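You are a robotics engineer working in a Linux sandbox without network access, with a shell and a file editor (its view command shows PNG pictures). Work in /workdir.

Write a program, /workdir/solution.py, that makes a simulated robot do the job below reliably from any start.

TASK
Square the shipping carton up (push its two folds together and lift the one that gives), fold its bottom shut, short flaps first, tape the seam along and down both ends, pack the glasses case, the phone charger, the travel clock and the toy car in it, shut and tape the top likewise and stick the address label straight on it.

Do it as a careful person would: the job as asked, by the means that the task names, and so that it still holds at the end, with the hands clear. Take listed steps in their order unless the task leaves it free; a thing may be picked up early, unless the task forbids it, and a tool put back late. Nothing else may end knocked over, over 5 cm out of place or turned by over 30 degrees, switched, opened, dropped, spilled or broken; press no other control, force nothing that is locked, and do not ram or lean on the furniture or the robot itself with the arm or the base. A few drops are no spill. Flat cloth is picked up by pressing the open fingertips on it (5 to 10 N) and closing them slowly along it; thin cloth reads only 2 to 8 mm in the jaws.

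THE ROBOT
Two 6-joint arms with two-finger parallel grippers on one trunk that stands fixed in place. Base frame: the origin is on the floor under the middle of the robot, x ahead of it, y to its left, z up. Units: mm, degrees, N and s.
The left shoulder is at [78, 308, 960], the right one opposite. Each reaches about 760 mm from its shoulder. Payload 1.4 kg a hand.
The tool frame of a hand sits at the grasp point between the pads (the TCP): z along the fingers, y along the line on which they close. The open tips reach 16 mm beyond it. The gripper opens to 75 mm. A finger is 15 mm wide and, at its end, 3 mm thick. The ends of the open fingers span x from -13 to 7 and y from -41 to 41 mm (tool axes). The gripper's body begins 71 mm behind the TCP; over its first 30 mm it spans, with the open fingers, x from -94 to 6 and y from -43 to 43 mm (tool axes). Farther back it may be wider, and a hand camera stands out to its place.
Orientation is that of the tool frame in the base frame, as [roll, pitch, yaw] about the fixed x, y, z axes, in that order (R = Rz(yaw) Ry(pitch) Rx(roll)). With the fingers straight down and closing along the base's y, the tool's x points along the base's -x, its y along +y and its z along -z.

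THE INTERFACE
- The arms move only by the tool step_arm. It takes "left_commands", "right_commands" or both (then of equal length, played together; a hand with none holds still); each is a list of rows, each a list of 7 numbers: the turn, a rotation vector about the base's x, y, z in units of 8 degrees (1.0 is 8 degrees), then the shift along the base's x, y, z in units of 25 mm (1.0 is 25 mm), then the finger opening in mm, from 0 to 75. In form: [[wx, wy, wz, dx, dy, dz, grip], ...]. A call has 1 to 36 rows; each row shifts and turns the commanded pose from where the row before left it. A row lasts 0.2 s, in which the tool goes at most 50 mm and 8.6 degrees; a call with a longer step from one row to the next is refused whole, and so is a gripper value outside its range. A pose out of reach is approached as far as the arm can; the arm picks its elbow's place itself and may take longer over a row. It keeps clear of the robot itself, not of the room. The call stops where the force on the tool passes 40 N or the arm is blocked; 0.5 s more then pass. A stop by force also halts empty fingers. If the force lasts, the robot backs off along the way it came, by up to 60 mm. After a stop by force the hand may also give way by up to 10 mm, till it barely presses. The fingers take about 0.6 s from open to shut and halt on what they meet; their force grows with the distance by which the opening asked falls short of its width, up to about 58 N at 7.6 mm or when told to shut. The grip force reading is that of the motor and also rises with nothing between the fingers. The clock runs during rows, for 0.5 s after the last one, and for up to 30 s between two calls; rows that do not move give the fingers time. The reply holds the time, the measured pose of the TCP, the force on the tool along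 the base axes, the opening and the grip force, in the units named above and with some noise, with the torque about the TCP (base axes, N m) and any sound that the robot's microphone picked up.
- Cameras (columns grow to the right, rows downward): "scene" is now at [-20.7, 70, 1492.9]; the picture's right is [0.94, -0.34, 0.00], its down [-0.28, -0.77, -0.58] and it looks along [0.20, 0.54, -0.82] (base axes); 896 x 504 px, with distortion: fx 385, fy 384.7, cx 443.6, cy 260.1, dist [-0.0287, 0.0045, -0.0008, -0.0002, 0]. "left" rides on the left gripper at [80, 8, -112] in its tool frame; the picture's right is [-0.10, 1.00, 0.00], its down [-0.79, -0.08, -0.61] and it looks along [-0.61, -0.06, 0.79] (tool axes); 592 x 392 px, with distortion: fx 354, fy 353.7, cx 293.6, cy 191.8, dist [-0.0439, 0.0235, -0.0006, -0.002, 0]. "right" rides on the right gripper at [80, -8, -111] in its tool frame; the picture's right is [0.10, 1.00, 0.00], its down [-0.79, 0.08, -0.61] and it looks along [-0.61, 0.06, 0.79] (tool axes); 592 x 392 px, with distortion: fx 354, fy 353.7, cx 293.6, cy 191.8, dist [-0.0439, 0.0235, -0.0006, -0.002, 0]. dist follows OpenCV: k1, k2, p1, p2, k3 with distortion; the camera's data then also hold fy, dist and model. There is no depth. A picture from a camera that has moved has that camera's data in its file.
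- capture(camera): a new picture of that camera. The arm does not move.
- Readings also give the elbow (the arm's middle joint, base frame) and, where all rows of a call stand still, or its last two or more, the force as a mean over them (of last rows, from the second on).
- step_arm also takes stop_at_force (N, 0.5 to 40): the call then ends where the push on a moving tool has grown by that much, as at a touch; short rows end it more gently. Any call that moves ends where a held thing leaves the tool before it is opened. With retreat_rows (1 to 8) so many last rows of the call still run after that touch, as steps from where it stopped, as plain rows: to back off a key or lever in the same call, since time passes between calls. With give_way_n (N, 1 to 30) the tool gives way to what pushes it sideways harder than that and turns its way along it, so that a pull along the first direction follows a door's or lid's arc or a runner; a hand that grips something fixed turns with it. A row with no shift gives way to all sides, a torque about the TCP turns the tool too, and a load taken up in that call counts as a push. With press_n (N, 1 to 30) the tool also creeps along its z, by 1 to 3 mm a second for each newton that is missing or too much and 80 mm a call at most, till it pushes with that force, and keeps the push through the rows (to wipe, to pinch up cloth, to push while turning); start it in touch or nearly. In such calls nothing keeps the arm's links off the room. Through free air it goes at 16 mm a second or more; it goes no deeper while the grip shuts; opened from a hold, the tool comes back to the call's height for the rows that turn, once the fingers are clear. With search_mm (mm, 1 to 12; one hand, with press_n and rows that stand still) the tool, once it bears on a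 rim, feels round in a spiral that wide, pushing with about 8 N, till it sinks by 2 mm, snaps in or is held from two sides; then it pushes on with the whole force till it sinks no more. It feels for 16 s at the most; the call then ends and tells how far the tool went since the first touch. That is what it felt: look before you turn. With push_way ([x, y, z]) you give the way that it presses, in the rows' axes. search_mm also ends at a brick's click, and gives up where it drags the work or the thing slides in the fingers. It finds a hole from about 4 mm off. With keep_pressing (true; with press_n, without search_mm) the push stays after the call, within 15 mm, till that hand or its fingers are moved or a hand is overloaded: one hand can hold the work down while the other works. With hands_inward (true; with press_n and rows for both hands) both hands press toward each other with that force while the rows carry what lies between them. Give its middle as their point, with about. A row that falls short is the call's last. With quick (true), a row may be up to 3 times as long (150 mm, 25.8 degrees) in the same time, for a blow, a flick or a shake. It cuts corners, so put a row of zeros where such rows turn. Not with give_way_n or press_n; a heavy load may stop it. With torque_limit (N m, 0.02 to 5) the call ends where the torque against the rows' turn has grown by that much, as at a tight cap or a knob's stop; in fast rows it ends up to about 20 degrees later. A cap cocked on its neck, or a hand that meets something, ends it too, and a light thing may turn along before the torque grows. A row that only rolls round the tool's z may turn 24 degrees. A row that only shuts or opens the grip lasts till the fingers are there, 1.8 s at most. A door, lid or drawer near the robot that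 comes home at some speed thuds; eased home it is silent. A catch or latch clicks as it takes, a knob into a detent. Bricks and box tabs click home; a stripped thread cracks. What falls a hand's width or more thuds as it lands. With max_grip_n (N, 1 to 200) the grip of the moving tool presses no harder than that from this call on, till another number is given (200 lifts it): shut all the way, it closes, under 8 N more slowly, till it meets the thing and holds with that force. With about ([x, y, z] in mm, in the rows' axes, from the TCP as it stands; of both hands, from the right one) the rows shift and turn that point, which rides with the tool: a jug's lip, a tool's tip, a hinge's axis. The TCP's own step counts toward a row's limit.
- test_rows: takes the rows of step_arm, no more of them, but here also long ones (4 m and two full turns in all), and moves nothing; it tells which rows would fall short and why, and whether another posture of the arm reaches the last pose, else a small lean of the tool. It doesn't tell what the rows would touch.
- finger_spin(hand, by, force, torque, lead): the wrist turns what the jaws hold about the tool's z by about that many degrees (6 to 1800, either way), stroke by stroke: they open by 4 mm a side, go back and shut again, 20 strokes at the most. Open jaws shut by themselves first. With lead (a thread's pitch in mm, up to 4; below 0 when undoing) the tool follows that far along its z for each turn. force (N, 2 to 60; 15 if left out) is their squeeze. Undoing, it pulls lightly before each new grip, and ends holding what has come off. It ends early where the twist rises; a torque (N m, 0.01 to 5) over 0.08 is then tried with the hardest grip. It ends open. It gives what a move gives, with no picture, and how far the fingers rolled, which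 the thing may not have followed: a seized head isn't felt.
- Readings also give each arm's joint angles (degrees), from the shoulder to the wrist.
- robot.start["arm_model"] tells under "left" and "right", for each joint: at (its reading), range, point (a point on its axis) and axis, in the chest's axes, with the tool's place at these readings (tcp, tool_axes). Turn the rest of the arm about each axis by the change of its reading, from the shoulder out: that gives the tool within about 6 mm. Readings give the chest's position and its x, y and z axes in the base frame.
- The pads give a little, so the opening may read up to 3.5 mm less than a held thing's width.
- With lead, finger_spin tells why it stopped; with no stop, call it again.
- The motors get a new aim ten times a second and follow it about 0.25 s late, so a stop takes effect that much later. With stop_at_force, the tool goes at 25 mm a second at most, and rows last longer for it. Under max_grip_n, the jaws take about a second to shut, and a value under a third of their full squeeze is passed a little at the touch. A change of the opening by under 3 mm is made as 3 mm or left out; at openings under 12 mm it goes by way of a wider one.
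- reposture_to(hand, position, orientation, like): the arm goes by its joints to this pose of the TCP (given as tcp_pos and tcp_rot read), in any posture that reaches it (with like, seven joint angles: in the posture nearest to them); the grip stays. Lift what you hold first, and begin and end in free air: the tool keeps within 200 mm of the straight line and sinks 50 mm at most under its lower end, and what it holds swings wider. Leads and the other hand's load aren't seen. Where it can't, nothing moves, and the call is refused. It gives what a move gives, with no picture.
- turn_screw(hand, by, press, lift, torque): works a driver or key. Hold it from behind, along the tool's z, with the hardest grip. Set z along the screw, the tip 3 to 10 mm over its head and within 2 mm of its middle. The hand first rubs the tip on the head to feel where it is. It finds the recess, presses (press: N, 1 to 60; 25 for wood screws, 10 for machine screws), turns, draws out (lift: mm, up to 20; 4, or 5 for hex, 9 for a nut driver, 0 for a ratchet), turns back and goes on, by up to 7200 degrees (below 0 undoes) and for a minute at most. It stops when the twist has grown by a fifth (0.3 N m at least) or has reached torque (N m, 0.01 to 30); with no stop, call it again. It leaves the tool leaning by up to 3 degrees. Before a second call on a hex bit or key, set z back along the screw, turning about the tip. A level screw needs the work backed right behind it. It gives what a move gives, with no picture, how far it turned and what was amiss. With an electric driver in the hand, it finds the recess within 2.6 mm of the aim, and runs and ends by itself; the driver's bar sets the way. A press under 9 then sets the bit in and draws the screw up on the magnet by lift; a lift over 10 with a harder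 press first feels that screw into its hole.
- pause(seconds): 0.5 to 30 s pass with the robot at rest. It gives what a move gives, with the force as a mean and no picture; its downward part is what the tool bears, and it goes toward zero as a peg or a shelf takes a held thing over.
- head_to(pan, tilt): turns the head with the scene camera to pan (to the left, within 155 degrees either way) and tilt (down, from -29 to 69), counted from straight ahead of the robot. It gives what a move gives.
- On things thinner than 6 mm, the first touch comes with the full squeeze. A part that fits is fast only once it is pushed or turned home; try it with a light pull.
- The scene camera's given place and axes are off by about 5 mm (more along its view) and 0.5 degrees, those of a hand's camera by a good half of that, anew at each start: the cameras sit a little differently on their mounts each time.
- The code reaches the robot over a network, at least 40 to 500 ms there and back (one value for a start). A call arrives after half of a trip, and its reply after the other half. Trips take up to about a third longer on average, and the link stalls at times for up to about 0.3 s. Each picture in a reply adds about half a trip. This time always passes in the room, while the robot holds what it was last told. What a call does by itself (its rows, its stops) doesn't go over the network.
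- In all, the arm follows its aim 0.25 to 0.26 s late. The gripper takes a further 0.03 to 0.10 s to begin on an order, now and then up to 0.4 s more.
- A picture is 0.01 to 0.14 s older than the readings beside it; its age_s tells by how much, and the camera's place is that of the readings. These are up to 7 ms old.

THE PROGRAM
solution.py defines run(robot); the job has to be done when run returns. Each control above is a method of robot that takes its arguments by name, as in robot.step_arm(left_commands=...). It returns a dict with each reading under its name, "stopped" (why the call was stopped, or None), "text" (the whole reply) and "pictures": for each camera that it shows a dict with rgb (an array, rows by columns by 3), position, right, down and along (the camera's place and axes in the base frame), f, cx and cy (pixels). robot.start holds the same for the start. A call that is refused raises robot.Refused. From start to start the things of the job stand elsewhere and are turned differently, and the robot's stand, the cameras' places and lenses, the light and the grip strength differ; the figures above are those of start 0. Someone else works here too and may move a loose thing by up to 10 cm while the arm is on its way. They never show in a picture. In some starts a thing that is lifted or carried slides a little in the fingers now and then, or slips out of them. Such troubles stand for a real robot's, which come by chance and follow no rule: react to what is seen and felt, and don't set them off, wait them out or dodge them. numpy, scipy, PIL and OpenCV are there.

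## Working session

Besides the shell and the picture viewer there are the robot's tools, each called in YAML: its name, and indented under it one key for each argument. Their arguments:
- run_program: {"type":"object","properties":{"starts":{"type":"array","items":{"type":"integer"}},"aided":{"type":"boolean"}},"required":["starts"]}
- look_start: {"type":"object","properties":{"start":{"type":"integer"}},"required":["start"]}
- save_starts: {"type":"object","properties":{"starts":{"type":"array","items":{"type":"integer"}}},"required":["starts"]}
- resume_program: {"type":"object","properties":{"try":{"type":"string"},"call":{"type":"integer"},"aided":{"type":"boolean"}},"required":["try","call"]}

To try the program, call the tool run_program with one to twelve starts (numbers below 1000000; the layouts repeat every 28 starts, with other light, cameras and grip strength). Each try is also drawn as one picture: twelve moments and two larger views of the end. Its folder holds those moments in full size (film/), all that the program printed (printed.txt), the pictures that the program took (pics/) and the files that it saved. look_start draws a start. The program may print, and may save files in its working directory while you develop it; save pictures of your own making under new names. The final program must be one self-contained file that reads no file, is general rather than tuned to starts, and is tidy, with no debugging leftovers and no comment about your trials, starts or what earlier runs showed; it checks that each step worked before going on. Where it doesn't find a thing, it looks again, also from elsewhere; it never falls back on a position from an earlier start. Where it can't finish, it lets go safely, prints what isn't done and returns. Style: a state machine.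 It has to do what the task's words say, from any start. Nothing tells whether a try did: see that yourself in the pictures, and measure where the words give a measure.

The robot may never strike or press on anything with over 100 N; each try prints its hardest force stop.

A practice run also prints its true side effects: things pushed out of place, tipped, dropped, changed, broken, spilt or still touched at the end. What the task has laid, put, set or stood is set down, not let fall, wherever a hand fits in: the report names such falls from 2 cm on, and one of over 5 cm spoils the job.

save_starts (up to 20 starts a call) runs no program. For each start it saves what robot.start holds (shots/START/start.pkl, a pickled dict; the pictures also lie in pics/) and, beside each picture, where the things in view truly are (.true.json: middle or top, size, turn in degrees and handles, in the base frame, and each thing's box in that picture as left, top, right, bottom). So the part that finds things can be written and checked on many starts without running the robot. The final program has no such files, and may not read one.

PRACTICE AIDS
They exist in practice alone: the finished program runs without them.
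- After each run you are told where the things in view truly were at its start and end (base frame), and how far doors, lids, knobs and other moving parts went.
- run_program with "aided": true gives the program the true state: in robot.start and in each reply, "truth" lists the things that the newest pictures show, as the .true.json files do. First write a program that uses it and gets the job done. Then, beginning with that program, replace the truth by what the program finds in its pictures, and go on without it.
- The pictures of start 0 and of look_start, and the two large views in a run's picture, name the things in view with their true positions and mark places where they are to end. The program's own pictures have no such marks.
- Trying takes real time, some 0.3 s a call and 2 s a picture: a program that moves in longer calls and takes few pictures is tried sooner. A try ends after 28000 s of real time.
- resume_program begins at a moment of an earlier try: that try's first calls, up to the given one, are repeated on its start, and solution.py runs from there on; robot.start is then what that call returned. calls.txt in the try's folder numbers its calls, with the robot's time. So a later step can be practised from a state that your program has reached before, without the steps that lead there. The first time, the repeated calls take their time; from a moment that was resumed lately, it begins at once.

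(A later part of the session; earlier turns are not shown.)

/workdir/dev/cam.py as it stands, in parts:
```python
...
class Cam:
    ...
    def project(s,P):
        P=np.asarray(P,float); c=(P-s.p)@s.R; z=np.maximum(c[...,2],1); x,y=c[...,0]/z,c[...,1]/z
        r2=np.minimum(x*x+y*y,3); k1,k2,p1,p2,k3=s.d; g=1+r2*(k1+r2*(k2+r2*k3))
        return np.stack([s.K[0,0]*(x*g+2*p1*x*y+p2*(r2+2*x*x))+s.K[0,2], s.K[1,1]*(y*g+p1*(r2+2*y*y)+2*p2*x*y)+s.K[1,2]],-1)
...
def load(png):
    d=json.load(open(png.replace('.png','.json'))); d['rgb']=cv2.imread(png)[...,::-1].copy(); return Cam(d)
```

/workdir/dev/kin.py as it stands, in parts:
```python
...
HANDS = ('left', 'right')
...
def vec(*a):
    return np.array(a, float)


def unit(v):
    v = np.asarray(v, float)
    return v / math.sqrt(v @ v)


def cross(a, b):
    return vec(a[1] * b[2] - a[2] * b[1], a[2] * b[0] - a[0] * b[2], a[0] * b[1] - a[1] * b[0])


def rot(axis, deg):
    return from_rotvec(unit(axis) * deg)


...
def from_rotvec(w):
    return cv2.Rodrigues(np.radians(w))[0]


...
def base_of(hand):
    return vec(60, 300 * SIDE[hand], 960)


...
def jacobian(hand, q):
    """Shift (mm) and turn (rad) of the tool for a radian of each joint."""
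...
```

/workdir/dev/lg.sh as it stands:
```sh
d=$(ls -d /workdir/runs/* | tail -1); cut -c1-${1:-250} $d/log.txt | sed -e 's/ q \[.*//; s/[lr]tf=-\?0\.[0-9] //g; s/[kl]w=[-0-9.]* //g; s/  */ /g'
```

View /tmp/m.png

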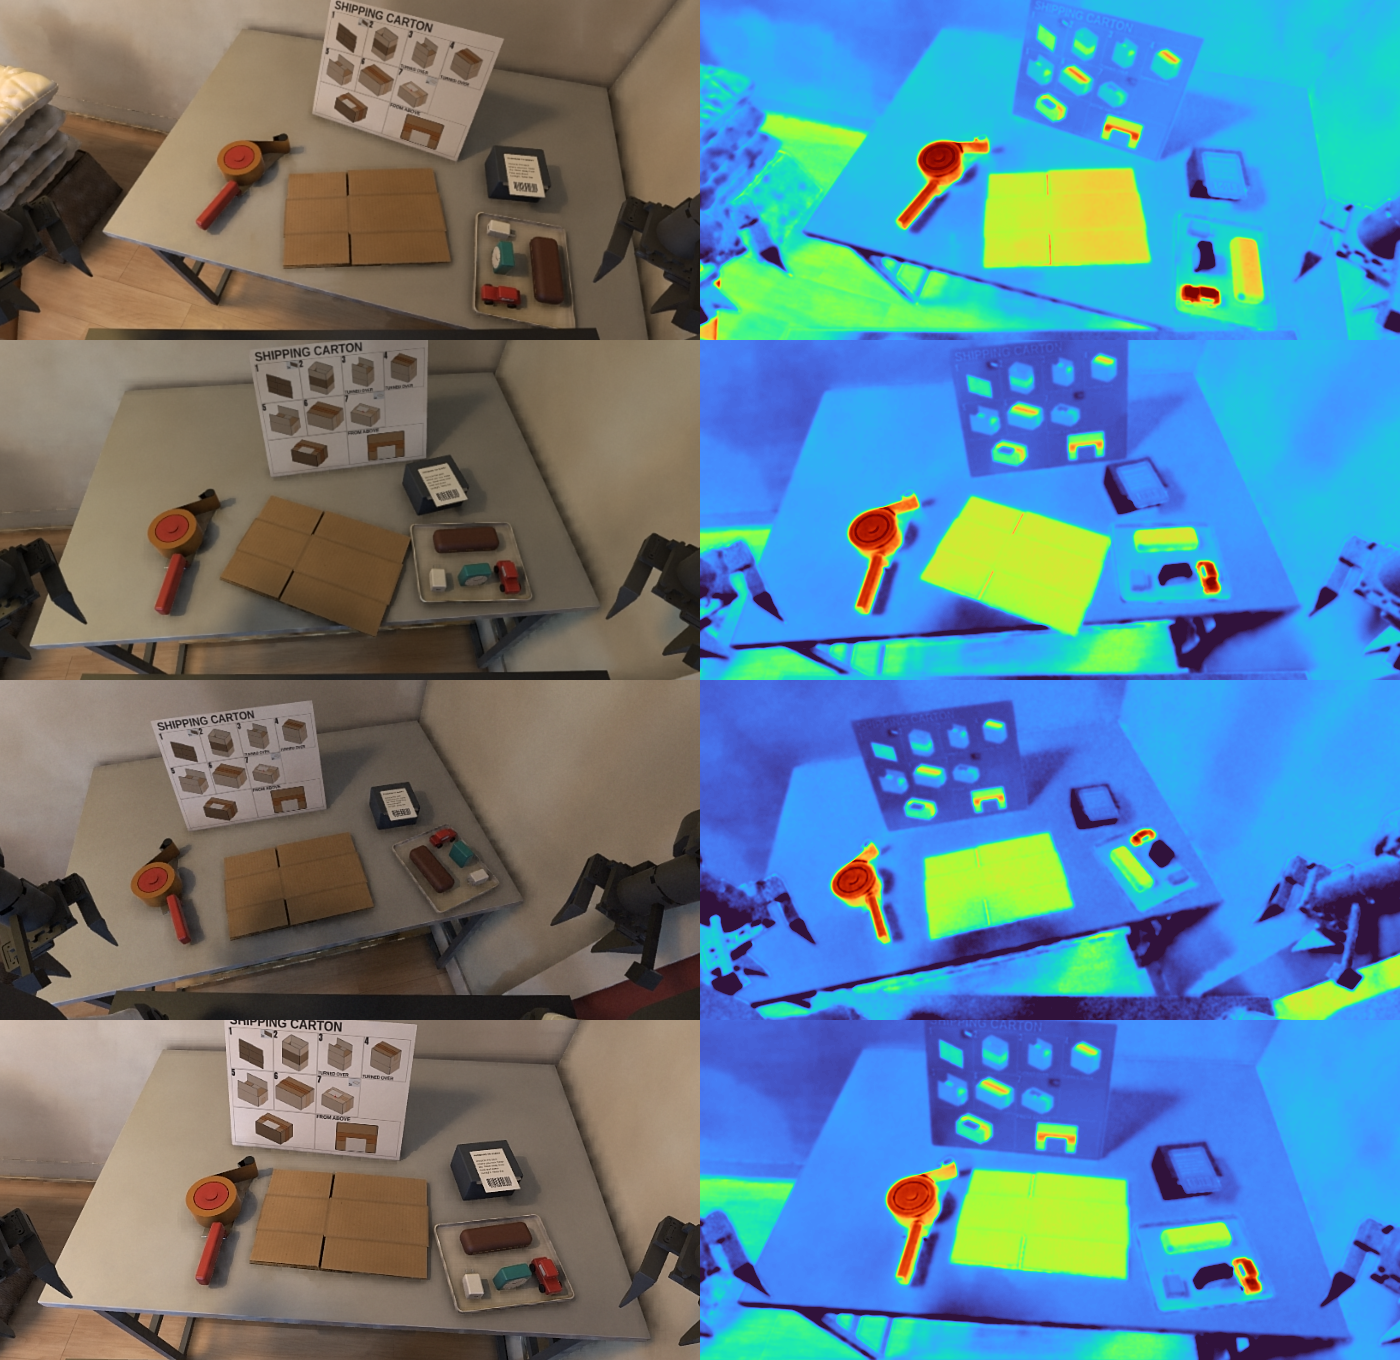

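```bash
cd /workdir; cat > dev/surv.py <<'EOF'
import sys,pickle; sys.path.insert(0,'/workdir/dev')
from kin import *; from cam import Cam
from scipy.optimize import least_squares
np.set_printoptions(precision=2,suppress=True,linewidth=200)
# flat carton: segments (a,b,outward,zlow,zhigh)
def flat_points(campos_local):
    P=[];T=[];O=[];K=[]
    def seg(a,b,out,kind):
        a,b=vec(*a),vec(*b); n=max(2,int(np.linalg.norm(b-a)/6))
        for s in (np.arange(n)+.5)/n: P.append(a+(b-a)*s); T.append(unit(b-a)); O.append(out); K.append(kind)
    c=campos_local
    for s in (1,-1):
        near=c[1]*s>126.7
        seg((-105,s*126.7,0 if near else 3.7),(35,s*126.7,0 if near else 3.7),Y*s,0+(s>0))
        seg((45,s*126.7,10.3 if near else 14),(255,s*126.7,8.6 if near else 12.3),Y*s,2+(s>0))
        seg((37,s*55,12),(37,s*118,12),X,6); seg((43,s*55,12.3),(43,s*118,12.3),-X,7)
    seg((-110,-45,0 if c[0]<-110 else 7),(-110,45,0 if c[0]<-110 else 7),-X,4)
    seg((260,-45,5 if c[0]>260 else 12),(260,45,5 if c[0]>260 else 12),X,5)
    for s in (1,-1):
        seg((-107,s*55,0 if c[0]<-110 else 7),(-107,s*120,0 if c[0]<-110 else 7),-X,8)
        seg((257,s*55,5 if c[0]>260 else 12),(257,s*120,5 if c[0]>260 else 12),X,9)
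    return np.array(P),np.array(T),np.array(O),np.array(K)
def moved(cam0,x):
    c=Cam.__new__(Cam); c.__dict__=dict(cam0.__dict__); c.p=cam0.p+x[:3]; c.R=from_rotvec(x[3:])@cam0.R; return c
def fit(pic,C,F,mask=None):
    cam=Cam(pic); L=np.log(cv2.GaussianBlur(pic['rgb'].astype(np.float32),(0,0),.7)+6); f=L[...,0]-L[...,2]; lum=cv2.GaussianBlur(pic['rgb'].astype(np.float32).mean(2),(0,0),.7)
    P,T,O,K=flat_points((cam.p-C)@F); P=C+P@F.T; T=T@F.T; O=O@F.T; x=np.zeros(6); H,W=f.shape
    for reach in (45,25,12,6,4,3):
        c=moved(cam,x); p=c.project(P); t=c.project(P+T)-p; n=np.c_[t[:,1],-t[:,0]]; n/=np.linalg.norm(n,axis=1)[:,None]
        n*=np.sign(((c.project(P+O)-p)*n).sum(1))[:,None]
        s=np.arange(-reach-2,reach+2.01,.5); q=(p[:,None]+n[:,None]*s[:,None]).astype(np.float32)
        a=cv2.remap(f,q[...,0],q[...,1],1,borderMode=1); l=cv2.remap(lum,q[...,0],q[...,1],1,borderMode=1)
        slot=(K==6)|(K==7); a[slot]=l[slot]/100
        g=a[:,:-6]-a[:,6:]; ss=s[3:-3]; k=np.clip(g.argmax(1),1,len(ss)-2); i=np.arange(len(P)); g0,g1,g2=g[i,k-1],g[i,k],g[i,k+1]
        d=ss[k]+.5*np.clip(.5*(g0-g2)/np.minimum(g0-2*g1+g2,-1e-6),-1,1); e=p+n*d[:,None]
        ok=(g1>.15)&(e>4).all(1)&(e[:,0]<W-5)&(e[:,1]<H-5)&((P-c.p)@c.R[:,2]>60)
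        if mask is not None: ok&=~mask[np.clip(e[:,1],0,H-1).astype(int),np.clip(e[:,0],0,W-1).astype(int)]
        r=least_squares(lambda x:np.r_[((moved(cam,x).project(P[ok])-e[ok])*n[ok]).sum(1)/(reach/6),x[:3]/20,x[3:]/8],x,loss='cauchy'); x=r.x
    cov=np.linalg.inv(r.jac.T@r.jac)
    return x,dict(P=P[ok],e=e[ok],n=n[ok],K=K[ok],O=O[ok],res=r.fun[:-6]*.5,sd=np.sqrt(np.diag(cov)),cam=cam)
if __name__=='__main__':
  for s in (27,3,8,10):
    d=pickle.load(open(f'/workdir/runs/050_start{s}/survey.pkl','rb')); T={t['name']:t for e in d for t in e[1]['truth']}
    C=vec(*T['shipping carton']['centre'][:2],740); a=vec(*T['shipping carton back wall']['pivot'])-C; F=rot(Z,np.degrees(np.arctan2(a[1],a[0])))
    M={}
    for h in HANDS:
        S=np.array([e[1]['pictures'][h]['rgb'] for e in d if e[0]==h]).astype(float); f=np.log(S[...,0]+6)-np.log(S[...,2]+6)
        M[h]=cv2.dilate(cv2.erode((np.percentile(S[...,0],90,axis=0)<112).astype(np.uint8),np.ones((3,3))),np.ones((15,15)))>0
    out=[]
    for c,r,A in d:
        x,o=fit(r['pictures'][c],C,F,M.get(c)); o.update(x=x,c=c,A=A); o['cam'].rgb=None; out.append(o)
        if s==27 or c=='scene':
            ex=''
            if c!='scene':
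                p,R,q=A[c][:3]; cam=o['cam']; ex=(q.round(),'tcp err',cam.p+x[:3]+from_rotvec(x[3:])@(p-cam.p)-p,'tool rot',x[3:]@R)
            print(s,c[0],len(o['P']),'%.2f'%np.median(abs(o['res'])),'sd %.1f'%o['sd'][:3].max(),*(ex or [x]))
    pickle.dump(out,open(f'/tmp/surv{s}.pkl','wb'))
  cv2.imwrite('/tmp/m.png',np.hstack(list(M.values()))*255)
EOF
python3 dev/surv.py
```

```text
27 s 226 0.25 sd 3.1 [ 0.96 -8.35  1.75  0.22 -0.09  0.31]
27 s 226 0.22 sd 3.2 [ 4.6  -7.87  2.62  0.21  0.15  0.25]
27 s 226 0.22 sd 2.7 [  4.38 -10.5    0.22   0.34   0.08   0.33]
27 s 226 0.28 sd 3.0 [ 0.89 -9.21  2.58  0.28 -0.04  0.41]
27 s 226 0.24 sd 3.2 [  4.51 -10.43   1.64   0.35   0.19   0.38]
27 l 125 0.16 sd 0.9 [ 52.  37.  80.  48. 106. -63.] tcp err [ 0.94  7.36 -3.67] tool rot [ 1.42  1.27 -1.74]
27 l 112 0.29 sd 1.6 [18. 45. 73. 60. 53. 83.] tcp err [ 1.26  4.58 -2.05] tool rot [-1.02 -0.06 -2.87]
27 l 112 0.28 sd 2.1 [ 13.  43.  72.  64.  47. 109.] tcp err [ 4.61  5.46 -5.37] tool rot [-1.61  0.01 -3.33]
27 l 170 0.29 sd 0.5 [ 41.  10. 118.  21.  91.  10.] tcp err [-0.17  5.75 -6.98] tool rot [-0.87  1.01 -2.52]
27 l 137 0.23 sd 0.7 [ 25.  53.  57.  65.  59. -74.] tcp err [ 0.11  3.95 -3.28] tool rot [ 1.17  0.35 -2.96]
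27 l 143 0.31 sd 0.5 [ 31.  16. 111.  28.  74.  75.] tcp err [ 2.78  7.09 -4.58] tool rot [-1.66  0.03 -2.88]
27 l 144 0.13 sd 1.0 [ 56.  -3. 137.   9. 113. -43.] tcp err [ 0.49  8.25 -5.25] tool rot [ 0.65  1.38 -1.43]
27 l 141 0.22 sd 0.7 [ 61.  48.  60.  67. 122.  18.] tcp err [ 3.93  6.   -4.11] tool rot [-1.31  1.4  -1.5 ]
27 l 141 0.23 sd 1.2 [12. 38. 80. 61. 48. 58.] tcp err [ 0.23  1.96 -1.8 ] tool rot [-0.92 -0.12 -3.07]
27 l 126 0.34 sd 0.8 [ 24.  13. 132.   1.  63.  92.] tcp err [ 2.42  7.09 -5.45] tool rot [-1.23 -0.28 -2.99]
27 l 146 0.23 sd 1.5 [28. 34. 67. 70. 69. 83.] tcp err [ 3.48  6.16 -2.61] tool rot [-1.41 -0.24 -3.21]
27 l 117 0.24 sd 1.1 [ 53.  57.  45.  72. 108. -50.] tcp err [ 2.96  7.09 -2.8 ] tool rot [ 1.27  1.65 -1.8 ]
27 l 129 0.23 sd 1.7 [ 59.  42.  57.  73. 116. -99.] tcp err [ 4.33  8.7  -6.57] tool rot [ 1.84 -0.61 -1.85]
27 l 144 0.14 sd 0.7 [ 40.   6. 119.  22.  89. -79.] tcp err [-2.11  6.08 -5.07] tool rot [ 1.49  0.59 -1.93]
27 l 146 0.31 sd 1.1 [ 40.   2. 123.  23.  85.  94.] tcp err [ 3.65  8.33 -5.62] tool rot [-1.73 -0.5  -2.55]
27 l 135 0.25 sd 0.4 [ 44.  16. 111.  26.  94.  60.] tcp err [ 2.04  7.22 -5.02] tool rot [-1.76  0.14 -2.21]
27 l 115 0.20 sd 1.1 [ 54.  33.  76.  59. 110. -39.] tcp err [ 0.17  6.16 -4.  ] tool rot [ 0.42  1.81 -1.96]
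27 l 144 0.18 sd 1.1 [ 62.  41.  62.  71. 121. -52.] tcp err [ 1.82  4.74 -3.67] tool rot [ 1.11  1.82 -1.43]
27 l 142 0.18 sd 1.0 [ 37.  52.  42.  79.  84. -74.] tcp err [ 0.47  5.44 -2.25] tool rot [ 1.51  0.79 -2.56]
27 l 120 0.23 sd 0.8 [  60.   14.  121.   13.  116. -105.] tcp err [ 1.19  8.28 -8.29] tool rot [ 1.54  0.12 -1.3 ]
27 l 135 0.24 sd 1.6 [ 47.  43.  50.  76. 100. -92.] tcp err [ 0.51  4.77 -4.82] tool rot [ 1.76 -0.02 -1.86]
27 l 127 0.29 sd 0.7 [26. 29. 97. 36. 67. 72.] tcp err [ 0.95  4.68 -3.92] tool rot [-1.62  0.04 -2.84]
27 l 108 0.16 sd 0.9 [  57.   42.   66.   63.  112. -108.] tcp err [ 1.04  8.22 -7.3 ] tool rot [ 1.82 -0.19 -1.63]
27 l 149 0.25 sd 1.0 [ 19.  18. 107.  37.  60.   4.] tcp err [-3.35  1.67 -3.01] tool rot [-0.64  0.57 -2.96]
27 l 120 0.23 sd 1.0 [28. 34. 86. 46. 69. 91.] tcp err [ 2.36  7.42 -3.13] tool rot [-1.23 -0.39 -2.92]
27 l 113 0.19 sd 1.1 [  56.   39.   66.   64.  110. -106.] tcp err [ 0.89  7.67 -7.48] tool rot [ 1.83 -0.22 -1.7 ]
27 r 105 0.16 sd 1.6 [ 16.  31.  86.  58.  67. 107.] tcp err [-1.99 -7.7  -7.1 ] tool rot [ 0.27 -1.79 -2.47]
27 r 130 0.40 sd 0.6 [ -4.  13. 121.  37.  45.  39.] tcp err [  1.81   1.57 -10.76] tool rot [ 2.37 -0.73 -2.44]
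27 r 89 0.14 sd 2.0 [ 10.  27. 114.  26.  57. 109.] tcp err [-1.58 -5.32 -8.83] tool rot [ 0.28 -1.95 -2.08]
27 r 104 0.34 sd 0.8 [26. 39. 79. 59. 84. 92.] tcp err [ 0.28 -7.45 -5.23] tool rot [ 0.65 -2.54 -2.92]
27 r 113 0.27 sd 0.8 [31. 41. 66. 72. 90. 87.] tcp err [ 2.   -7.31 -3.73] tool rot [ 0.79 -2.51 -2.85]
27 r 133 0.29 sd 1.2 [ 65.  37.  85.  64. 134.   3.] tcp err [9.22 4.38 6.07] tool rot [ 2.08  0.77 -3.89]
27 r 131 0.17 sd 1.1 [ 32.  27.  75.  69.  92. -72.] tcp err [2.89 5.27 0.77] tool rot [-0.93  2.6  -3.32]
27 r 114 0.21 sd 1.1 [ 30.   9. 115.  34.  88.  42.] tcp err [ 9.2  -4.77 -3.85] tool rot [ 2.15 -0.26 -3.16]
27 r 148 0.20 sd 1.7 [  46.   28.   75.   68.  108. -102.] tcp err [ 0.51  1.08 -1.66] tool rot [-1.46  1.6  -2.91]
27 r 122 0.15 sd 0.8 [ 40.  23. 100.  41.  98. -92.] tcp err [-1.13  3.76 -0.8 ] tool rot [-1.51  2.1  -3.45]
27 r 105 0.24 sd 1.2 [ 39.  44.  58.  77. 100.  32.] tcp err [ 7.79 -1.29 -1.22] tool rot [ 2.28 -0.64 -3.16]
27 r 108 0.22 sd 2.6 [ 57.  39.  83.  57. 124. -59.] tcp err [9.02 3.66 4.83] tool rot [-0.95  1.71 -4.18]
27 r 93 0.21 sd 1.2 [  49.   33.   95.   43.  112. -100.] tcp err [-1.92  2.94 -1.57] tool rot [-1.36  2.07 -3.41]
27 r 131 0.25 sd 0.5 [ 39.   7. 121.  28. 100.  80.] tcp err [ 3.5  -7.04 -4.71] tool rot [ 1.14 -2.14 -3.48]
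27 r 125 0.26 sd 1.0 [  42.   33.   83.   56.  101. -102.] tcp err [-0.96  1.77 -1.08] tool rot [-1.61  1.86 -2.87]
27 r 96 0.17 sd 1.6 [ 5. 42. 78. 65. 53. 70.] tcp err [ 5.93 -0.74 -8.53] tool rot [ 3.24 -1.12 -1.48]
27 r 98 0.30 sd 1.0 [22. 30. 87. 56. 77. 55.] tcp err [ 3.7  -4.36 -6.42] tool rot [ 2.4  -1.55 -2.57]
27 r 142 0.15 sd 1.4 [  48.   36.   66.   73.  110. -102.] tcp err [ 1.99  1.21 -0.94] tool rot [-1.6   1.43 -3.02]
27 r 126 0.18 sd 1.3 [ 51.  33.  84.  56. 114. -94.] tcp err [ 1.2   1.28 -1.59] tool rot [-1.3   1.82 -3.22]
27 r 104 0.20 sd 1.3 [ 44.  51.  57.  73. 105. -64.] tcp err [3.95 6.62 1.49] tool rot [-0.28  2.71 -3.63]
27 r 120 0.28 sd 1.2 [ 51.   5. 133.  13. 116. -39.] tcp err [ 5.34 -1.65  4.45] tool rot [ 0.36  1.95 -3.85]
27 r 121 0.26 sd 0.7 [24. 26. 81. 66. 80. 52.] tcp err [ 3.75 -3.46 -5.65] tool rot [ 2.32 -1.43 -2.95]
27 r 115 0.29 sd 1.1 [ 56.  18. 116.  28. 122. -83.] tcp err [ 3.05 -0.18 -1.33] tool rot [-0.68  1.38 -3.21]
27 r 151 0.32 sd 1.1 [26. 17. 91. 60. 84.  6.] tcp err [ 6.36 -0.91 -2.75] tool rot [ 2.2   0.98 -3.27]
27 r 149 0.13 sd 0.7 [ 19. -11. 141.  13.  75. -91.] tcp err [-0.59  2.58 -3.2 ] tool rot [-1.51  1.73 -2.61]
27 r 147 0.11 sd 0.7 [ 20.  13. 103.  46.  77. -88.] tcp err [1.34 1.92 0.34] tool rot [-1.56  2.24 -2.67]
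3 s 224 0.31 sd 2.9 [ -8.63   1.9  -10.55  -0.04  -0.82  -0.01]
3 s 226 0.31 sd 2.9 [ -9.17   2.72 -11.48  -0.1   -0.86  -0.07]
3 s 225 0.29 sd 2.7 [ -5.87  -0.32 -10.94   0.08  -0.55  -0.  ]
3 s 226 0.26 sd 2.5 [-8.03  3.81 -7.2  -0.17 -0.76 -0.13]
3 s 224 0.30 sd 2.7 [ -6.6    0.59 -10.99   0.11  -0.7    0.02]
8 s 226 0.27 sd 3.9 [-7.74 -4.43  1.04 -0.45 -0.14  0.88]
8 s 226 0.29 sd 3.8 [-6.54 -4.03  2.86 -0.28 -0.07  0.92]
8 s 226 0.28 sd 4.0 [-7.   -6.33 -0.86 -0.42 -0.32  0.91]
8 s 226 0.25 sd 2.8 [-1.73 -0.28  4.14 -0.16  0.27  0.86]
8 s 226 0.31 sd 3.7 [-10.68  -0.95  -0.17  -0.58  -0.25   0.83]
10 s 226 0.28 sd 2.6 [ -6.07   4.87 -10.35  -0.4   -0.71   0.29]
10 s 226 0.31 sd 2.7 [ -7.94   5.34 -10.72  -0.44  -0.82   0.33]
10 s 226 0.28 sd 2.6 [-11.13   3.71 -15.45  -0.25  -1.19   0.29]
10 s 226 0.32 sd 2.5 [-7.    6.21 -9.21 -0.54 -0.67  0.31]
10 s 226 0.30 sd 2.7 [ -5.73   6.38 -10.69  -0.49  -0.73   0.2 ][ WARN:0@7.344] global loadsave.cpp:1063 imwrite_ Unsupported depth image for selected encoder is fallbacked to CV_8U.
```

```bash
cd /workdir; cat > dev/surv2.py <<'EOF'
from surv import *
def grav(h,q):
    # d(potential)/dq for three point masses (N m)
    def U(q):
        s,e,w,c,p,R=fk(h,q); return 9.81e-3*(1.2*(s+e)[2]/2+1.0*(e+w)[2]/2+0.45*w[2]+0.4*c[2]+0.7*(c+R[:,2]*70)[2])
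    return np.array([(U(q+d)-U(q-d))/np.radians(.02) for d in np.eye(6)*.01])
def design(o,terms):
    h=o['c']; p,R,q,way=o['A'][h][:4]; J=jacobian(h,q)*np.radians(1); J[3:]*=180/np.pi; cols=[];sd=[]; g=grav(h,q)
    for t in terms:
        if t=='off': cols+=list(J.T); sd+=[2]*6
        if t=='mount':
            a=o['cam'].p-p
            cols+=[np.r_[R[:,i],0,0,0] for i in range(3)]+[np.r_[np.cross(R[:,i],-a)*np.radians(1),R[:,i]] for i in range(3)]; sd+=[3]*3+[.4]*3
        if t=='grav': cols+=[J[:,i]*g[i] for i in (1,2,3,4)]; sd+=[1]*4
        if t=='way': cols+=[J[:,i]*way[i] for i in range(6)]; sd+=[1]*6
        if t=='sgn': cols+=[J[:,i]*np.tanh(g[i]/.03) for i in (3,4)]; sd+=[1]*2
        if t=='gain': cols+=[J[:,i]*(q[i]-(35,30,90,50,90,0)[i])/100 for i in range(6)]; sd+=[2]*6
        if t=='base': cols+=[np.r_[e,0,0,0] for e in np.eye(3)]+[np.r_[np.cross(e,p-base_of(h))*np.radians(1),e] for e in np.eye(3)[:2]]; sd+=[5]*3+[1]*2
    return np.array(cols).T,np.array(sd,float)
def pixJ(o):
    # linearise pixel residual about the fitted pose in terms of a twist at the TCP
    p=o['A'][o['c']][0]; cam=o['cam']; x=o['x']; t0=np.r_[cam.p+x[:3]+from_rotvec(x[3:])@(p-cam.p)-p,x[3:]]
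    def res(t):
        y=np.r_[p+t[:3]+from_rotvec(t[3:])@(cam.p-p)-cam.p,t[3:]]; return ((moved(cam,y).project(o['P'])-o['e'])*o['n']).sum(1)
    r0=res(t0); ok=abs(r0)<1.2; J=np.array([(res(t0+d)-r0)/.01 for d in np.eye(6)*.01]).T[ok]
    cov=np.linalg.inv(J.T@J)*4+np.diag([.3**2]*3+[.05**2]*3)
    return t0,np.linalg.cholesky(np.linalg.inv(cov)).T
if __name__=='__main__':
 for s in (27,3,8,10):
  D=pickle.load(open(f'/tmp/surv{s}.pkl','rb'))
  for h in HANDS:
    O=[o for o in D if o['c']==h and np.median(abs(o['res']))<.6]; TW=[pixJ(o) for o in O]
    print(s,h,len(O),'raw',np.sqrt(np.mean([t**2 for t,W in TW],0)))
    for terms in sys.argv[1:]:
        A=[design(o,terms.split(',')) for o in O]; sd=A[0][1]
        M=np.vstack([W@a[0] for a,(t,W) in zip(A,TW)]+[np.diag(1/sd)]); y=np.concatenate([W@t for t,W in TW]+[sd*0])
        r=least_squares(lambda x:M@x-y,sd*0,jac=lambda x:M.copy(),loss='soft_l1'); E=np.array([a[0]@r.x-t for a,(t,W) in zip(A,TW)])
        print('   %-26s cost %4.0f'%(terms,r.cost),np.median(abs(E),0)*1.48, *( [r.x] if terms==sys.argv[-1] else []))
EOF
cd dev; python3 surv2.py off off,mount off,mount,way off,mount,gain off,mount,base off,mount,grav
```

```text
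27 left 26 raw [2.32 6.42 4.86 0.8  1.75 2.16]
   off                        cost  182 [1.64 2.06 1.28 0.3  0.4  0.26]
   off,mount                  cost  121 [1.1  2.25 1.67 0.54 0.31 0.16]
   off,mount,way              cost   85 [1.1  2.02 1.27 0.5  0.28 0.16]
   off,mount,gain             cost   99 [1.34 1.44 1.16 0.4  0.3  0.19]
   off,mount,base             cost   79 [1.22 1.25 1.78 0.27 0.26 0.2 ]
   off,mount,grav             cost  108 [1.13 1.59 1.46 0.45 0.24 0.2 ] [-0.82  0.1  -0.11  0.98  0.01  1.58 -1.79 -0.49  2.1  -0.21 -0.09 -0.03 -0.   -0.07 -0.32  0.59]
27 right 26 raw [4.46 4.17 4.73 3.03 0.61 2.42]
   off                        cost  373 [4.22 4.11 2.1  0.35 0.56 0.33]
   off,mount                  cost  165 [2.85 2.82 1.51 0.49 0.74 0.27]
   off,mount,way              cost  105 [1.9  1.38 1.47 0.31 0.51 0.14]
   off,mount,gain             cost  110 [1.55 1.93 1.28 0.35 0.32 0.3 ]
   off,mount,base             cost   94 [1.31 1.64 0.93 0.3  0.41 0.23]
   off,mount,grav             cost  124 [1.86 2.03 1.05 0.4  0.4  0.29] [ 0.54  1.04  0.46  1.24  2.31 -2.42 -5.27  0.08  4.04 -0.21 -0.07 -0.07  0.07  0.26 -0.34  0.61]
3 left 26 raw [3.54 7.27 4.33 1.04 1.78 0.61]
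   off                        cost  355 [5.12 3.85 3.21 0.76 0.86 0.28]
   off,mount                  cost  219 [3.78 3.42 2.38 0.95 1.2  0.22]
   off,mount,way              cost  160 [3.61 2.55 2.39 0.71 0.84 0.19]
   off,mount,gain             cost  128 [1.67 2.25 1.93 0.71 0.53 0.22]
   off,mount,base             cost  111 [1.34 2.04 1.15 0.39 0.4  0.23]
   off,mount,grav             cost  135 [2.7  2.02 2.26 0.69 0.59 0.24] [-1.11  0.55 -0.94  2.14 -0.92 -1.51  3.85 -0.26  3.09 -0.38 -0.26  0.07  0.    0.03 -1.09  0.83]
3 right 26 raw [5.05 3.92 4.22 0.4  0.68 1.24]
   off                        cost  373 [5.06 3.03 1.32 0.29 0.58 0.24]
   off,mount                  cost  123 [1.96 1.52 1.27 0.26 0.22 0.23]
   off,mount,way              cost   84 [2.13 1.56 1.2  0.25 0.3  0.16]
   off,mount,gain             cost  113 [1.87 1.14 1.32 0.25 0.21 0.13]
   off,mount,base             cost  112 [2.19 1.96 1.55 0.31 0.3  0.31]
   off,mount,grav             cost  118 [1.8  1.4  1.33 0.18 0.18 0.22] [-0.29 -0.4   0.19  0.38  0.33  1.08 -1.65  4.25  3.15 -0.06  0.02 -0.06 -0.05  0.05 -0.45 -0.48]
8 left 26 raw [2.42 3.32 2.91 1.26 1.01 1.42]
   off                        cost  180 [1.05 2.67 1.53 0.26 0.28 0.18]
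   off,mount                  cost  120 [1.26 1.45 1.18 0.45 0.26 0.16]
   off,mount,way              cost   81 [1.12 1.22 1.2  0.37 0.15 0.15]
   off,mount,gain             cost   91 [1.04 1.47 1.53 0.38 0.24 0.13]
   off,mount,base             cost   91 [1.71 1.37 1.08 0.28 0.36 0.19]
   off,mount,grav             cost   99 [1.34 1.27 1.32 0.41 0.26 0.17] [-1.12 -0.74  1.21  0.07 -1.61  0.57 -2.55 -0.12 -0.98 -0.17  0.13 -0.03 -0.05  0.15 -0.6   0.66]
8 right 26 raw [4.8  7.98 7.56 0.87 2.82 3.35]
   off                        cost  318 [3.27 3.62 2.34 0.49 0.54 0.27]
   off,mount                  cost  136 [1.58 2.05 2.24 0.46 0.5  0.28]
   off,mount,way              cost   95 [1.14 2.34 2.32 0.45 0.47 0.14]
   off,mount,gain             cost  128 [1.69 1.36 1.93 0.37 0.48 0.23]
   off,mount,base             cost  124 [1.53 1.81 1.98 0.25 0.43 0.17]
   off,mount,grav             cost  131 [1.82 1.32 2.04 0.44 0.53 0.26] [-0.89 -0.73  0.81  1.23 -0.39  3.28 -1.54  3.6   7.36  0.16 -0.28 -0.02 -0.03  0.06 -0.4  -1.16]
10 left 26 raw [2.51 9.09 6.58 1.64 3.39 1.71]
   off                        cost  260 [3.08 2.84 1.67 0.31 0.48 0.19]
   off,mount                  cost  139 [2.92 1.89 2.29 0.34 0.64 0.25]
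   off,mount,way              cost   85 [1.88 1.42 1.77 0.45 0.49 0.08]
   off,mount,gain             cost  117 [1.58 1.81 1.69 0.38 0.39 0.16]
   off,mount,base             cost  104 [1.19 1.53 1.49 0.22 0.27 0.22]
   off,mount,grav             cost  127 [2.12 1.96 1.95 0.46 0.49 0.26] [-2.09 -0.   -0.34  1.55 -3.1   0.43 -1.57  1.12  4.94 -0.24 -0.17 -0.06 -0.01 -0.08 -0.54 -0.09]
10 right 26 raw [4.77 5.37 4.91 1.16 1.6  0.49]
   off                        cost  388 [4.21 4.31 1.19 0.47 0.31 0.23]
   off,mount                  cost  243 [3.   3.01 2.21 0.38 0.57 0.39]
   off,mount,way              cost  167 [1.95 2.22 1.7  0.48 0.51 0.25]
   off,mount,gain             cost  153 [1.94 2.08 1.98 0.49 0.34 0.3 ]
   off,mount,base             cost  126 [0.89 1.6  1.91 0.22 0.45 0.34]
   off,mount,grav             cost  168 [2.13 1.96 2.14 0.42 0.46 0.28] [-0.76  1.07 -0.5   2.26 -0.17 -0.17 -0.42  3.94  4.94  0.14 -0.25 -0.1   0.    0.28 -1.57  0.78]
```

```bash
cd /workdir/dev; cat > surv3.py <<'EOF'
from surv2 import *
import scipy.sparse as sp, collections
obs=[]
for s in (27,3,8,10):
  for o in pickle.load(open(f'/tmp/surv{s}.pkl','rb')):
    h=o['c']
    if h=='scene' or np.median(abs(o['res']))>.6: continue
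    p,R,q,way=o['A'][h][:4]; cam=o['cam']; x=o['x']; t0=np.r_[cam.p+x[:3]+from_rotvec(x[3:])@(p-cam.p)-p,x[3:]]
    def res(t,dP=0):
        y=np.r_[p+t[:3]+from_rotvec(t[3:])@(cam.p-p)-cam.p,t[3:]]; return ((moved(cam,y).project(o['P']+dP)-o['e'])*o['n']).sum(1)
    r0=res(t0); ok=abs(r0)<2.5; Jt=np.array([(res(t0+d)-r0)/.01 for d in np.eye(6)*.01]).T
    J=jacobian(h,q)*np.radians(1); J[3:]*=180/np.pi; g=grav(h,q); a=cam.p-p; c={}
    for i in range(6):
        c['off',s,h,i]=(Jt@J[:,i],2); c['way',i]=(Jt@J[:,i]*way[i],1); c['gain',s,h,i]=(Jt@J[:,i]*(q[i]-(35,30,90,50,90,0)[i])/100,2)
        c['wayS',s,h,i]=c['way',i]
        if 0<i<5: c['grav',i]=(Jt@J[:,i]*g[i],1); c['gravS',s,h,i]=c['grav',i]
        if 2<i<5: c['sgn',i]=(Jt@J[:,i]*np.tanh(g[i]/.05),1)
    for i in range(3):
        c['mount',s,h,i]=(Jt[:,:3]@R[:,i],3); c['mount',s,h,3+i]=(Jt@np.r_[np.cross(R[:,i],-a)*np.radians(1),R[:,i]],.4)
        c['base',s,h,i]=(Jt[:,i],5); e=np.eye(3)[i]
        if i<2: c['base',s,h,3+i]=(Jt@np.r_[np.cross(e,p-base_of(h))*np.radians(1),e],1); c['pose',s,i]=(Jt[:,i],.4)
    c['pose',s,2]=(Jt@np.r_[np.cross(Z,p-o['P'].mean(0))*np.radians(1),Z],.15)
    c['f',s,h]=(((o['e']-cam.K[:2,2])*o['n']).sum(1)/100,2)
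    near=((cam.p-o['P'])*o['O']).sum(1)>0; dO=res(t0,o['O'])-r0; dZ=res(t0,Z)-r0
    for k in range(10):
        c['geo',k,0]=(dO*(o['K']==k),2); c['geo',k,1]=(dZ*(o['K']==k)*near,3); c['geo',k,2]=(dZ*(o['K']==k)*~near,3)
    c['blur',s,h,0]=(1.0*~np.isin(o['K'],(6,7)),.5); c['blur',s,h,1]=(1.0*np.isin(o['K'],(6,7)),.5)
    for i in range(6): c['free',len(obs),i]=(Jt[:,i],3 if i<3 else .6)
    obs.append((ok,Jt@t0-r0,c))
for terms in sys.argv[1:]:
    ts=terms.split(',')+['pose','geo','blur','off','mount','free']; idx={};sd=[]
    for ok,y,c in obs:
        for k,v in c.items():
            if k[0] in ts and k not in idx: idx[k]=len(sd); sd.append(v[1])
    sd=np.array(sd,float); B=[(np.array([idx[k] for k in c if k in idx]),np.array([v[0][ok] for k,v in c.items() if k in idx]).T,y[ok]) for ok,y,c in obs]; x=None
    for it in range(5):
        N=np.diag(1/sd**2); r=sd*0; E=[]
        for i,A,y in B:
            e=y*0 if x is None else A@x[i]-y; w=2/(1+(e/.5)**2); N[np.ix_(i,i)]+=A.T@(A*w[:,None]); r[i]+=A.T@(w*y); E+=list(e)
        x=np.linalg.solve(N,r)
    G=collections.defaultdict(list)
    for k,i in idx.items(): G[k[0]].append((k,x[i]))
    val=lambda t:np.array([v for k,v in sorted(G[t])])
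    F=val('free').reshape(-1,6); print('%-22s'%terms,'px %.2f'%np.median(np.abs(E)),'left over',np.sqrt((F**2).mean(0)))
for t in ts[:-1]:
    v=val(t); print(t); print(v.reshape(8,-1) if len(v)%8==0 and len(v)>16 else v.reshape(-1,3).T if t=='geo' else v)
EOF
python3 surv3.py pose grav way sgn grav,way grav,way,sgn grav,way,f grav,way,base grav,way,gain gravS,wayS grav,way,sgn
```

```text
pose                   px 0.12 left over [1.16 1.29 1.3  0.18 0.18 0.2 ]
grav                   px 0.12 left over [1.11 1.25 1.32 0.18 0.17 0.2 ]
way                    px 0.12 left over [1.04 0.92 1.26 0.18 0.17 0.15]
sgn                    px 0.12 left over [1.11 1.25 1.32 0.18 0.17 0.2 ]
grav,way               px 0.12 left over [0.99 0.89 1.27 0.18 0.16 0.15]
grav,way,sgn           px 0.12 left over [0.94 0.87 1.27 0.18 0.16 0.15]
grav,way,f             px 0.12 left over [1.02 0.89 1.28 0.19 0.16 0.16]
grav,way,base          px 0.12 left over [0.69 0.5  0.55 0.12 0.13 0.08]
grav,way,gain          px 0.12 left over [0.84 0.79 1.17 0.18 0.15 0.15]
gravS,wayS             px 0.12 left over [0.9  0.82 1.16 0.17 0.15 0.15]
grav,way,sgn           px 0.12 left over [0.94 0.87 1.27 0.18 0.16 0.15]
grav
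[-0.01 -0.09 -0.11  0.37]
way
[-0.17 -0.04  0.   -0.01 -0.05 -0.02]
sgn
[-0.17 -0.05]
pose
[ 0.07 -0.21 -0.07 -0.19 -0.19  0.2   0.4   0.07 -0.06  0.17 -0.03  0.07]
geo
[[ 2.04 -4.4   3.1  -2.53  1.86  0.34 -0.99  1.43  1.35 -0.32]
 [-1.39 -5.14 -2.44  0.   -0.22  1.39  1.19  0.06  2.49  3.02]
 [ 2.6   3.89 -2.16 -2.43  1.38 -2.62 -0.41  0.58  1.83 -2.27]]
blur
[ 0.11  0.1   0.24  0.15 -0.51  0.31 -0.05  0.12 -0.44  0.14  0.12  0.2  -0.19  0.12  0.34  0.03]
off
[[-0.81  0.77 -1.4   2.17 -0.34 -1.43]
 [ 0.14 -0.59  0.92 -1.09  0.33  1.47]
 [-0.67  0.04 -0.17  0.21 -1.08  0.65]
 [-0.76 -0.1   0.62  0.02 -0.66  3.79]
 [-1.65  0.77 -0.87  1.82 -2.59  0.66]
 [-0.52  0.36 -0.73  1.14 -0.44  0.12]
 [-0.36  0.6  -0.65  1.24  0.4   1.69]
 [ 0.72  0.17 -0.5   0.52  2.   -2.04]]
mount
[[ 4.89  0.72 -0.   -0.04 -0.37  0.04]
 [-1.27  3.4   0.81 -0.11 -0.   -0.07]
 [-2.44 -0.39 -2.87 -0.1   0.1  -0.02]
 [-1.53  2.97  1.28  0.05 -0.22  0.04]
 [-1.01  1.45  0.71 -0.08 -0.24 -0.08]
 [-1.04  3.13  1.82  0.08 -0.1  -0.11]
 [-0.6  -0.43 -1.05 -0.14 -0.14 -0.05]
 [-3.93 -0.41  0.76 -0.14 -0.1  -0.05]]
```

```bash
cd /workdir/dev; python3 surv3.py base base,way base,grav base,way,sgn base,way,gain base,wayS base,way,f base,way,grav,sgn
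```

```text
base                   px 0.12 left over [0.9  0.98 0.64 0.12 0.15 0.17]
base,way               px 0.12 left over [0.72 0.53 0.53 0.12 0.13 0.08]
base,grav              px 0.12 left over [0.87 0.96 0.65 0.12 0.14 0.17]
base,way,sgn           px 0.12 left over [0.67 0.5  0.54 0.12 0.13 0.08]
base,way,gain          px 0.12 left over [0.71 0.52 0.52 0.12 0.13 0.08]
base,wayS              px 0.12 left over [0.7  0.53 0.53 0.12 0.13 0.08]
base,way,f             px 0.12 left over [0.75 0.54 0.54 0.12 0.13 0.09]
base,way,grav,sgn      px 0.12 left over [0.66 0.47 0.55 0.11 0.12 0.08]
base
[[ 6.33 -1.33  1.37  0.79 -0.45]
 [-1.35 -1.64 -3.77  0.23 -0.36]
 [ 0.47  0.22  1.72  0.59 -0.7 ]
 [ 2.63 -4.66 -3.36  0.38 -0.11]
 [ 5.89  2.42  1.31  0.78 -0.14]
 [ 5.92 -0.51 -1.42  0.2  -0.47]
 [ 3.47 -0.44  2.    0.69 -0.53]
 [ 4.66 -0.11 -1.09  0.25 -0.13]]
way
[-0.17 -0.05 -0.01 -0.02 -0.05 -0.03]
grav
[-0.02 -0.07 -0.14  0.14]
sgn
[-0.13 -0.08]
pose
[ 0.03 -0.02 -0.01  0.02 -0.03  0.04  0.08  0.01 -0.02  0.05 -0.    0.01]
geo
[[ 0.18 -2.47  1.24 -0.62  1.05  1.25 -0.11  0.55  0.53  0.59]
 [-1.4  -5.18 -2.49  0.    0.03  1.46  1.27  0.22  2.68  3.1 ]
 [ 2.72  4.01 -2.1  -2.35  1.5  -2.56 -0.24  0.66  1.96 -2.2 ]]
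blur
[ 0.06  0.1   0.23  0.14 -0.45  0.31 -0.05  0.11 -0.45  0.14  0.08  0.2  -0.16  0.12  0.31  0.03]
off
[[-0.55  0.12  0.03  1.53 -1.05 -1.06]
 [-0.1  -0.15  0.01 -0.2   0.22  1.35]
 [-0.66  0.62 -0.15  0.07 -1.65  0.97]
 [-0.37  0.2  -0.2   0.82 -0.46  3.89]
 [-1.13  0.12 -0.15  1.5  -3.08  1.29]
 [-0.32  0.1   0.37  0.88 -0.47  0.34]
 [-0.29  0.33 -0.01  0.92 -0.24  2.08]
 [ 0.82 -0.17  0.28  0.4   2.1  -2.04]]
mount
[[ 4.61  0.87 -0.97 -0.09 -0.38  0.02]
 [-1.2   3.48  0.89 -0.09 -0.   -0.08]
 [-2.09  0.02 -2.07 -0.13  0.04 -0.04]
 [-1.45  2.95  1.86  0.02 -0.21  0.05]
 [-1.23  1.95  0.87 -0.05 -0.14 -0.13]
 [-1.1   3.07  0.7   0.06 -0.13 -0.1 ]
 [-0.63 -0.15 -0.66 -0.16 -0.12 -0.08]
 [-4.08 -0.4  -0.17 -0.16 -0.11 -0.05]]
```

```bash
cd /workdir
for r in 033 034 035 036; do echo == $r; grep CARTON runs/${r}_start27/log.txt | sed -e 's/[lrfk]tf=-\?[0-9]\.[0-9] //g; s/[kl]w=[-0-9.]* //g; s/  */ /g; s/CARTON//' | cut -c1-150; done; sed -n 3,40p runs/035_start27/solution.py
```

```text
== 033
  kbf=0.0 fbf=-0.0 lbf=0.2 rbf=-0.0 rw=89.5 [[477.0, 32.0, 742.0], -91.0, 0]
  kbf=-11.6 fbf=0.4 lbf=0.2 rbf=-0.0 rw=86.7 [[476.0, 32.0, 745.0], -90.0, 1]
  kbf=-15.0 fbf=0.4 lbf=0.2 rbf=-0.0 rw=87.7 [[448.0, 36.0, 761.0], -89.0, 12]
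  kbf=-17.1 fbf=0.4 lbf=0.2 rbf=-0.0 rw=87.4 [[418.0, 37.0, 786.0], -89.0, 24]
  kbf=-5.4 fbf=0.4 lbf=0.2 rbf=-0.0 rw=84.2 [[284.0, 50.0, 884.0], -88.0, 72]
  kbf=-5.4 fbf=0.4 lbf=0.2 rbf=-0.0 rw=84.2 [[323.0, 46.0, 881.0], -88.0, 77]
  kbf=-2.4 fbf=0.4 lbf=0.2 rbf=-0.0 rw=82.4 [[346.0, 48.0, 868.0], -88.0, 80]
  kbf=4.0 fbf=0.4 lbf=0.2 rbf=-0.0 rw=80.0 [[364.0, 50.0, 868.0], -88.0, 88]
  kbf=-1.3 fbf=0.4 lbf=0.2 rbf=-0.0 rw=79.9 [[363.0, 52.0, 866.0], -90.0, 90]
== 034
  kbf=-1.3 fbf=0.4 lbf=0.2 rbf=-0.0 rw=79.9 [[363.0, 52.0, 866.0], -90.0, 90]
  kbf=-1.3 fbf=0.4 lbf=0.2 rbf=-0.0 rw=79.9 [[363.0, 52.0, 866.0], -90.0, 90]
  kbf=-1.3 fbf=0.4 lbf=0.2 rbf=1.9 rw=79.9 [[362.0, 74.0, 866.0], -88.0, 90]
  kbf=-1.3 fbf=0.4 lbf=0.2 rbf=1.5 rw=79.9 [[362.0, 75.0, 866.0], -88.0, 90]
  kbf=-1.3 fbf=0.4 lbf=0.4 rbf=4.6 rw=80.1 [[363.0, 86.0, 866.0], -86.0, 90]
  kbf=-1.3 fbf=0.4 lbf=0.5 rbf=1.5 rw=80.2 [[363.0, 86.0, 866.0], -86.0, 90]
  kbf=-1.3 fbf=0.4 lbf=0.6 rbf=4.4 rw=80.3 [[364.0, 87.0, 866.0], -86.0, 90]
  kbf=-1.3 fbf=0.4 lbf=1.5 rbf=1.5 rw=81.8 [[363.0, 86.0, 866.0], -86.0, 90]
  kbf=-1.3 fbf=0.4 lbf=1.5 rbf=-0.6 rw=81.8 [[364.0, 86.0, 866.0], -86.0, 90]
  kbf=-1.3 fbf=0.4 lbf=1.5 rbf=1.5 rw=81.9 [[364.0, 86.0, 866.0], -86.0, 90]
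  kbf=-1.3 fbf=0.4 lbf=1.5 rbf=1.5 rw=81.9 [[364.0, 86.0, 866.0], -86.0, 90]
  kbf=-1.3 fbf=0.4 lbf=1.7 rbf=5.0 rw=76.1 [[369.0, 22.0, 866.0], -83.0, 90]
  kbf=-1.3 fbf=0.4 lbf=1.6 rbf=4.9 rw=76.1 [[369.0, 22.0, 866.0], -83.0, 90]
  kbf=-1.3 fbf=0.4 lbf=1.5 rbf=2.2 rw=72.4 [[361.0, 23.0, 866.0], -78.0, 90]
== 035
  kbf=-1.3 fbf=0.4 lbf=0.2 rbf=-0.0 rw=79.9 [[363.0, 52.0, 866.0], -90.0, 90]
  kbf=-1.3 fbf=0.4 lbf=0.2 rbf=-0.0 rw=79.9 [[363.0, 49.0, 866.0], -89.0, 90]
  kbf=-1.3 fbf=0.4 lbf=0.2 rbf=4.6 rw=79.9 [[363.0, 49.0, 866.0], -89.0, 90]
  kbf=-1.3 fbf=0.4 lbf=0.2 rbf=10.4 rw=80.1 [[364.0, 49.0, 866.0], -89.0, 90]
  kbf=-1.3 fbf=0.4 lbf=0.2 rbf=13.8 rw=80.7 [[365.0, 51.0, 866.0], -88.0, 90]
  kbf=-1.3 fbf=0.4 lbf=0.2 rbf=1.4 rw=81.4 [[363.0, 51.0, 866.0], -89.0, 90]
  kbf=-1.3 fbf=0.4 lbf=0.2 rbf=18.3 rw=81.0 [[365.0, 52.0, 866.0], -88.0, 90]
  kbf=-2.4 fbf=0.4 lbf=0.2 rbf=25.9 rw=79.5 [[366.0, 56.0, 866.0], -88.0, 90]
  kbf=-3.8 fbf=0.4 lbf=0.2 rbf=31.7 rw=79.4 [[366.0, 56.0, 866.0], -88.0, 90]
  kbf=-3.8 fbf=0.4 lbf=0.2 rbf=13.5 rw=79.3 [[366.0, 51.0, 866.0], -86.0, 90]
  kbf=-11.3 fbf=0.4 lbf=0.2 rbf=52.6 rw=78.9 [[368.0, 51.0, 866.0], -86.0, 90]
  kbf=-14.9 fbf=0.4 lbf=0.2 rbf=59.2 rw=79.1 [[370.0, 51.0, 866.0], -86.0, 90]
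  kbf=-16.0 fbf=0.4 lbf=0.2 rbf=61.2 rw=79.2 [[373.0, 51.0, 866.0], -86.0, 90]
  kbf=-4.6 fbf=0.4 lbf=0.2 rbf=32.0 rw=84.0 [[370.0, 45.0, 866.0], -87.0, 90]
  kbf=-4.7 fbf=0.4 lbf=0.2 rbf=107.4 rw=87.5 [[374.0, 41.0, 866.0], -87.0, 90]
  kbf=-4.7 fbf=0.4 lbf=0.2 rbf=117.5 rw=87.5 [[374.0, 40.0, 866.0], -86.0, 90]
  kbf=-4.7 fbf=0.4 lbf=0.2 rbf=133.4 rw=86.5 [[374.0, 40.0, 866.0], -86.0, 90]
  kbf=-4.6 fbf=1.3 lbf=0.3 rbf=72.4 rw=87.4 [[372.0, 35.0, 866.0], -88.0, 90]
  kbf=-4.6 fbf=1.3 lbf=0.3 rbf=72.4 rw=87.4 [[372.0, 35.0, 866.0], -88.0, 90]
  kbf=-4.6 fbf=0.9 lbf=0.3 rbf=127.5 rw=86.8 [[373.0, 33.0, 869.0], -88.0, 90]
  kbf=-4.6 fbf=0.7 lbf=0.3 rbf=127.4 rw=86.8 [[373.0, 33.0, 869.0], -88.0, 90]
  kbf=-4.6 fbf=0.7 lbf=0.3 rbf=74.5 rw=87.4 [[372.0, 28.0, 866.0], -87.0, 90]
== 036
  kbf=-4.6 fbf=0.7 lbf=0.3 rbf=74.5 rw=87.4 [[372.0, 28.0, 866.0], -87.0, 90]
  kbf=-4.6 fbf=0.7 lbf=0.3 rbf=74.4 rw=87.4 [[371.0, 31.0, 866.0], -88.0, 90]
  kbf=-4.6 fbf=0.7 lbf=23.2 rbf=74.4 rw=87.7 [[373.0, 35.0, 866.0], -88.0, 90]
  kbf=-4.6 fbf=-1.6 lbf=76.9 rbf=74.4 rw=87.1 [[373.0, 26.0, 866.0], -88.0, 90]
  kbf=-4.6 fbf=-1.5 lbf=134.3 rbf=74.6 rw=87.5 [[374.0, 25.0, 866.0], -88.0, 90]
  kbf=-4.6 fbf=-1.5 lbf=147.0 rbf=74.6 rw=87.3 [[375.0, 26.0, 866.0], -88.0, 90]
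  kbf=-4.6 fbf=-0.9 lbf=147.4 rbf=74.4 rw=86.8 [[384.0, 41.0, 871.0], -82.0, 90]
  kbf=-4.6 fbf=0.6 lbf=150.0 rbf=74.4 rw=87.2 [[391.0, 50.0, 876.0], -77.0, 90]
  kbf=-4.6 fbf=0.0 lbf=84.8 rbf=74.4 rw=87.4 [[395.0, 37.0, 866.0], -76.0, 90]
def run(robot):
    b=D(robot,'033_start27')
    def F(name,d,ln=.3):
        t=b.T['C %s bottom flap'%name]; H=vec(*t['pivot']); R=axes(d*ln+X*.25-Z,-X)
        def at(ph,rho=58,off=6): 
            a=np.radians(ph); return Aim(H+rho*(Z*np.cos(a)+d*np.sin(a))+off*(Z*np.sin(a)-d*np.cos(a)),R,TIP,grip=0)
        return at
    b.move(left=swing('left',b.left.q,Aim(vec(430,250,1020),axes(-Y*.3+X*.4-Z,-X),TIP,grip=0),3)); b.carton(); b.say(b.T['C left bottom flap'])
    L,R=F('left',-Y,.7),F('right',Y)
    b.reach(left=[L(0,off=40),L(0,-25,25),L(0,-25,0)],right=[R(0,off=100),R(0,off=25)],tag='ready'); b.carton()
    for top in (45,90,120,150):
        for p in range(15,top+1,15):
            b.move(right=R(p),step=8,rest=2,tag='fold %d'%p if p>top-45 else None)
            if p>top-45: b.carton(None)
        b.move(right=[R(p,off=10) for p in range(top,-1,-15)],step=12); b.carton()
    robot.pause(seconds=10); b.carton()
    b.move(right=[R(p) for p in range(0,151,15)],step=8,tag='fold'); b.carton(None); robot.pause(seconds=10); b.carton()
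    b.move(right=[R(p,off=10) for p in range(150,-1,-15)],step=12); b.carton()
```

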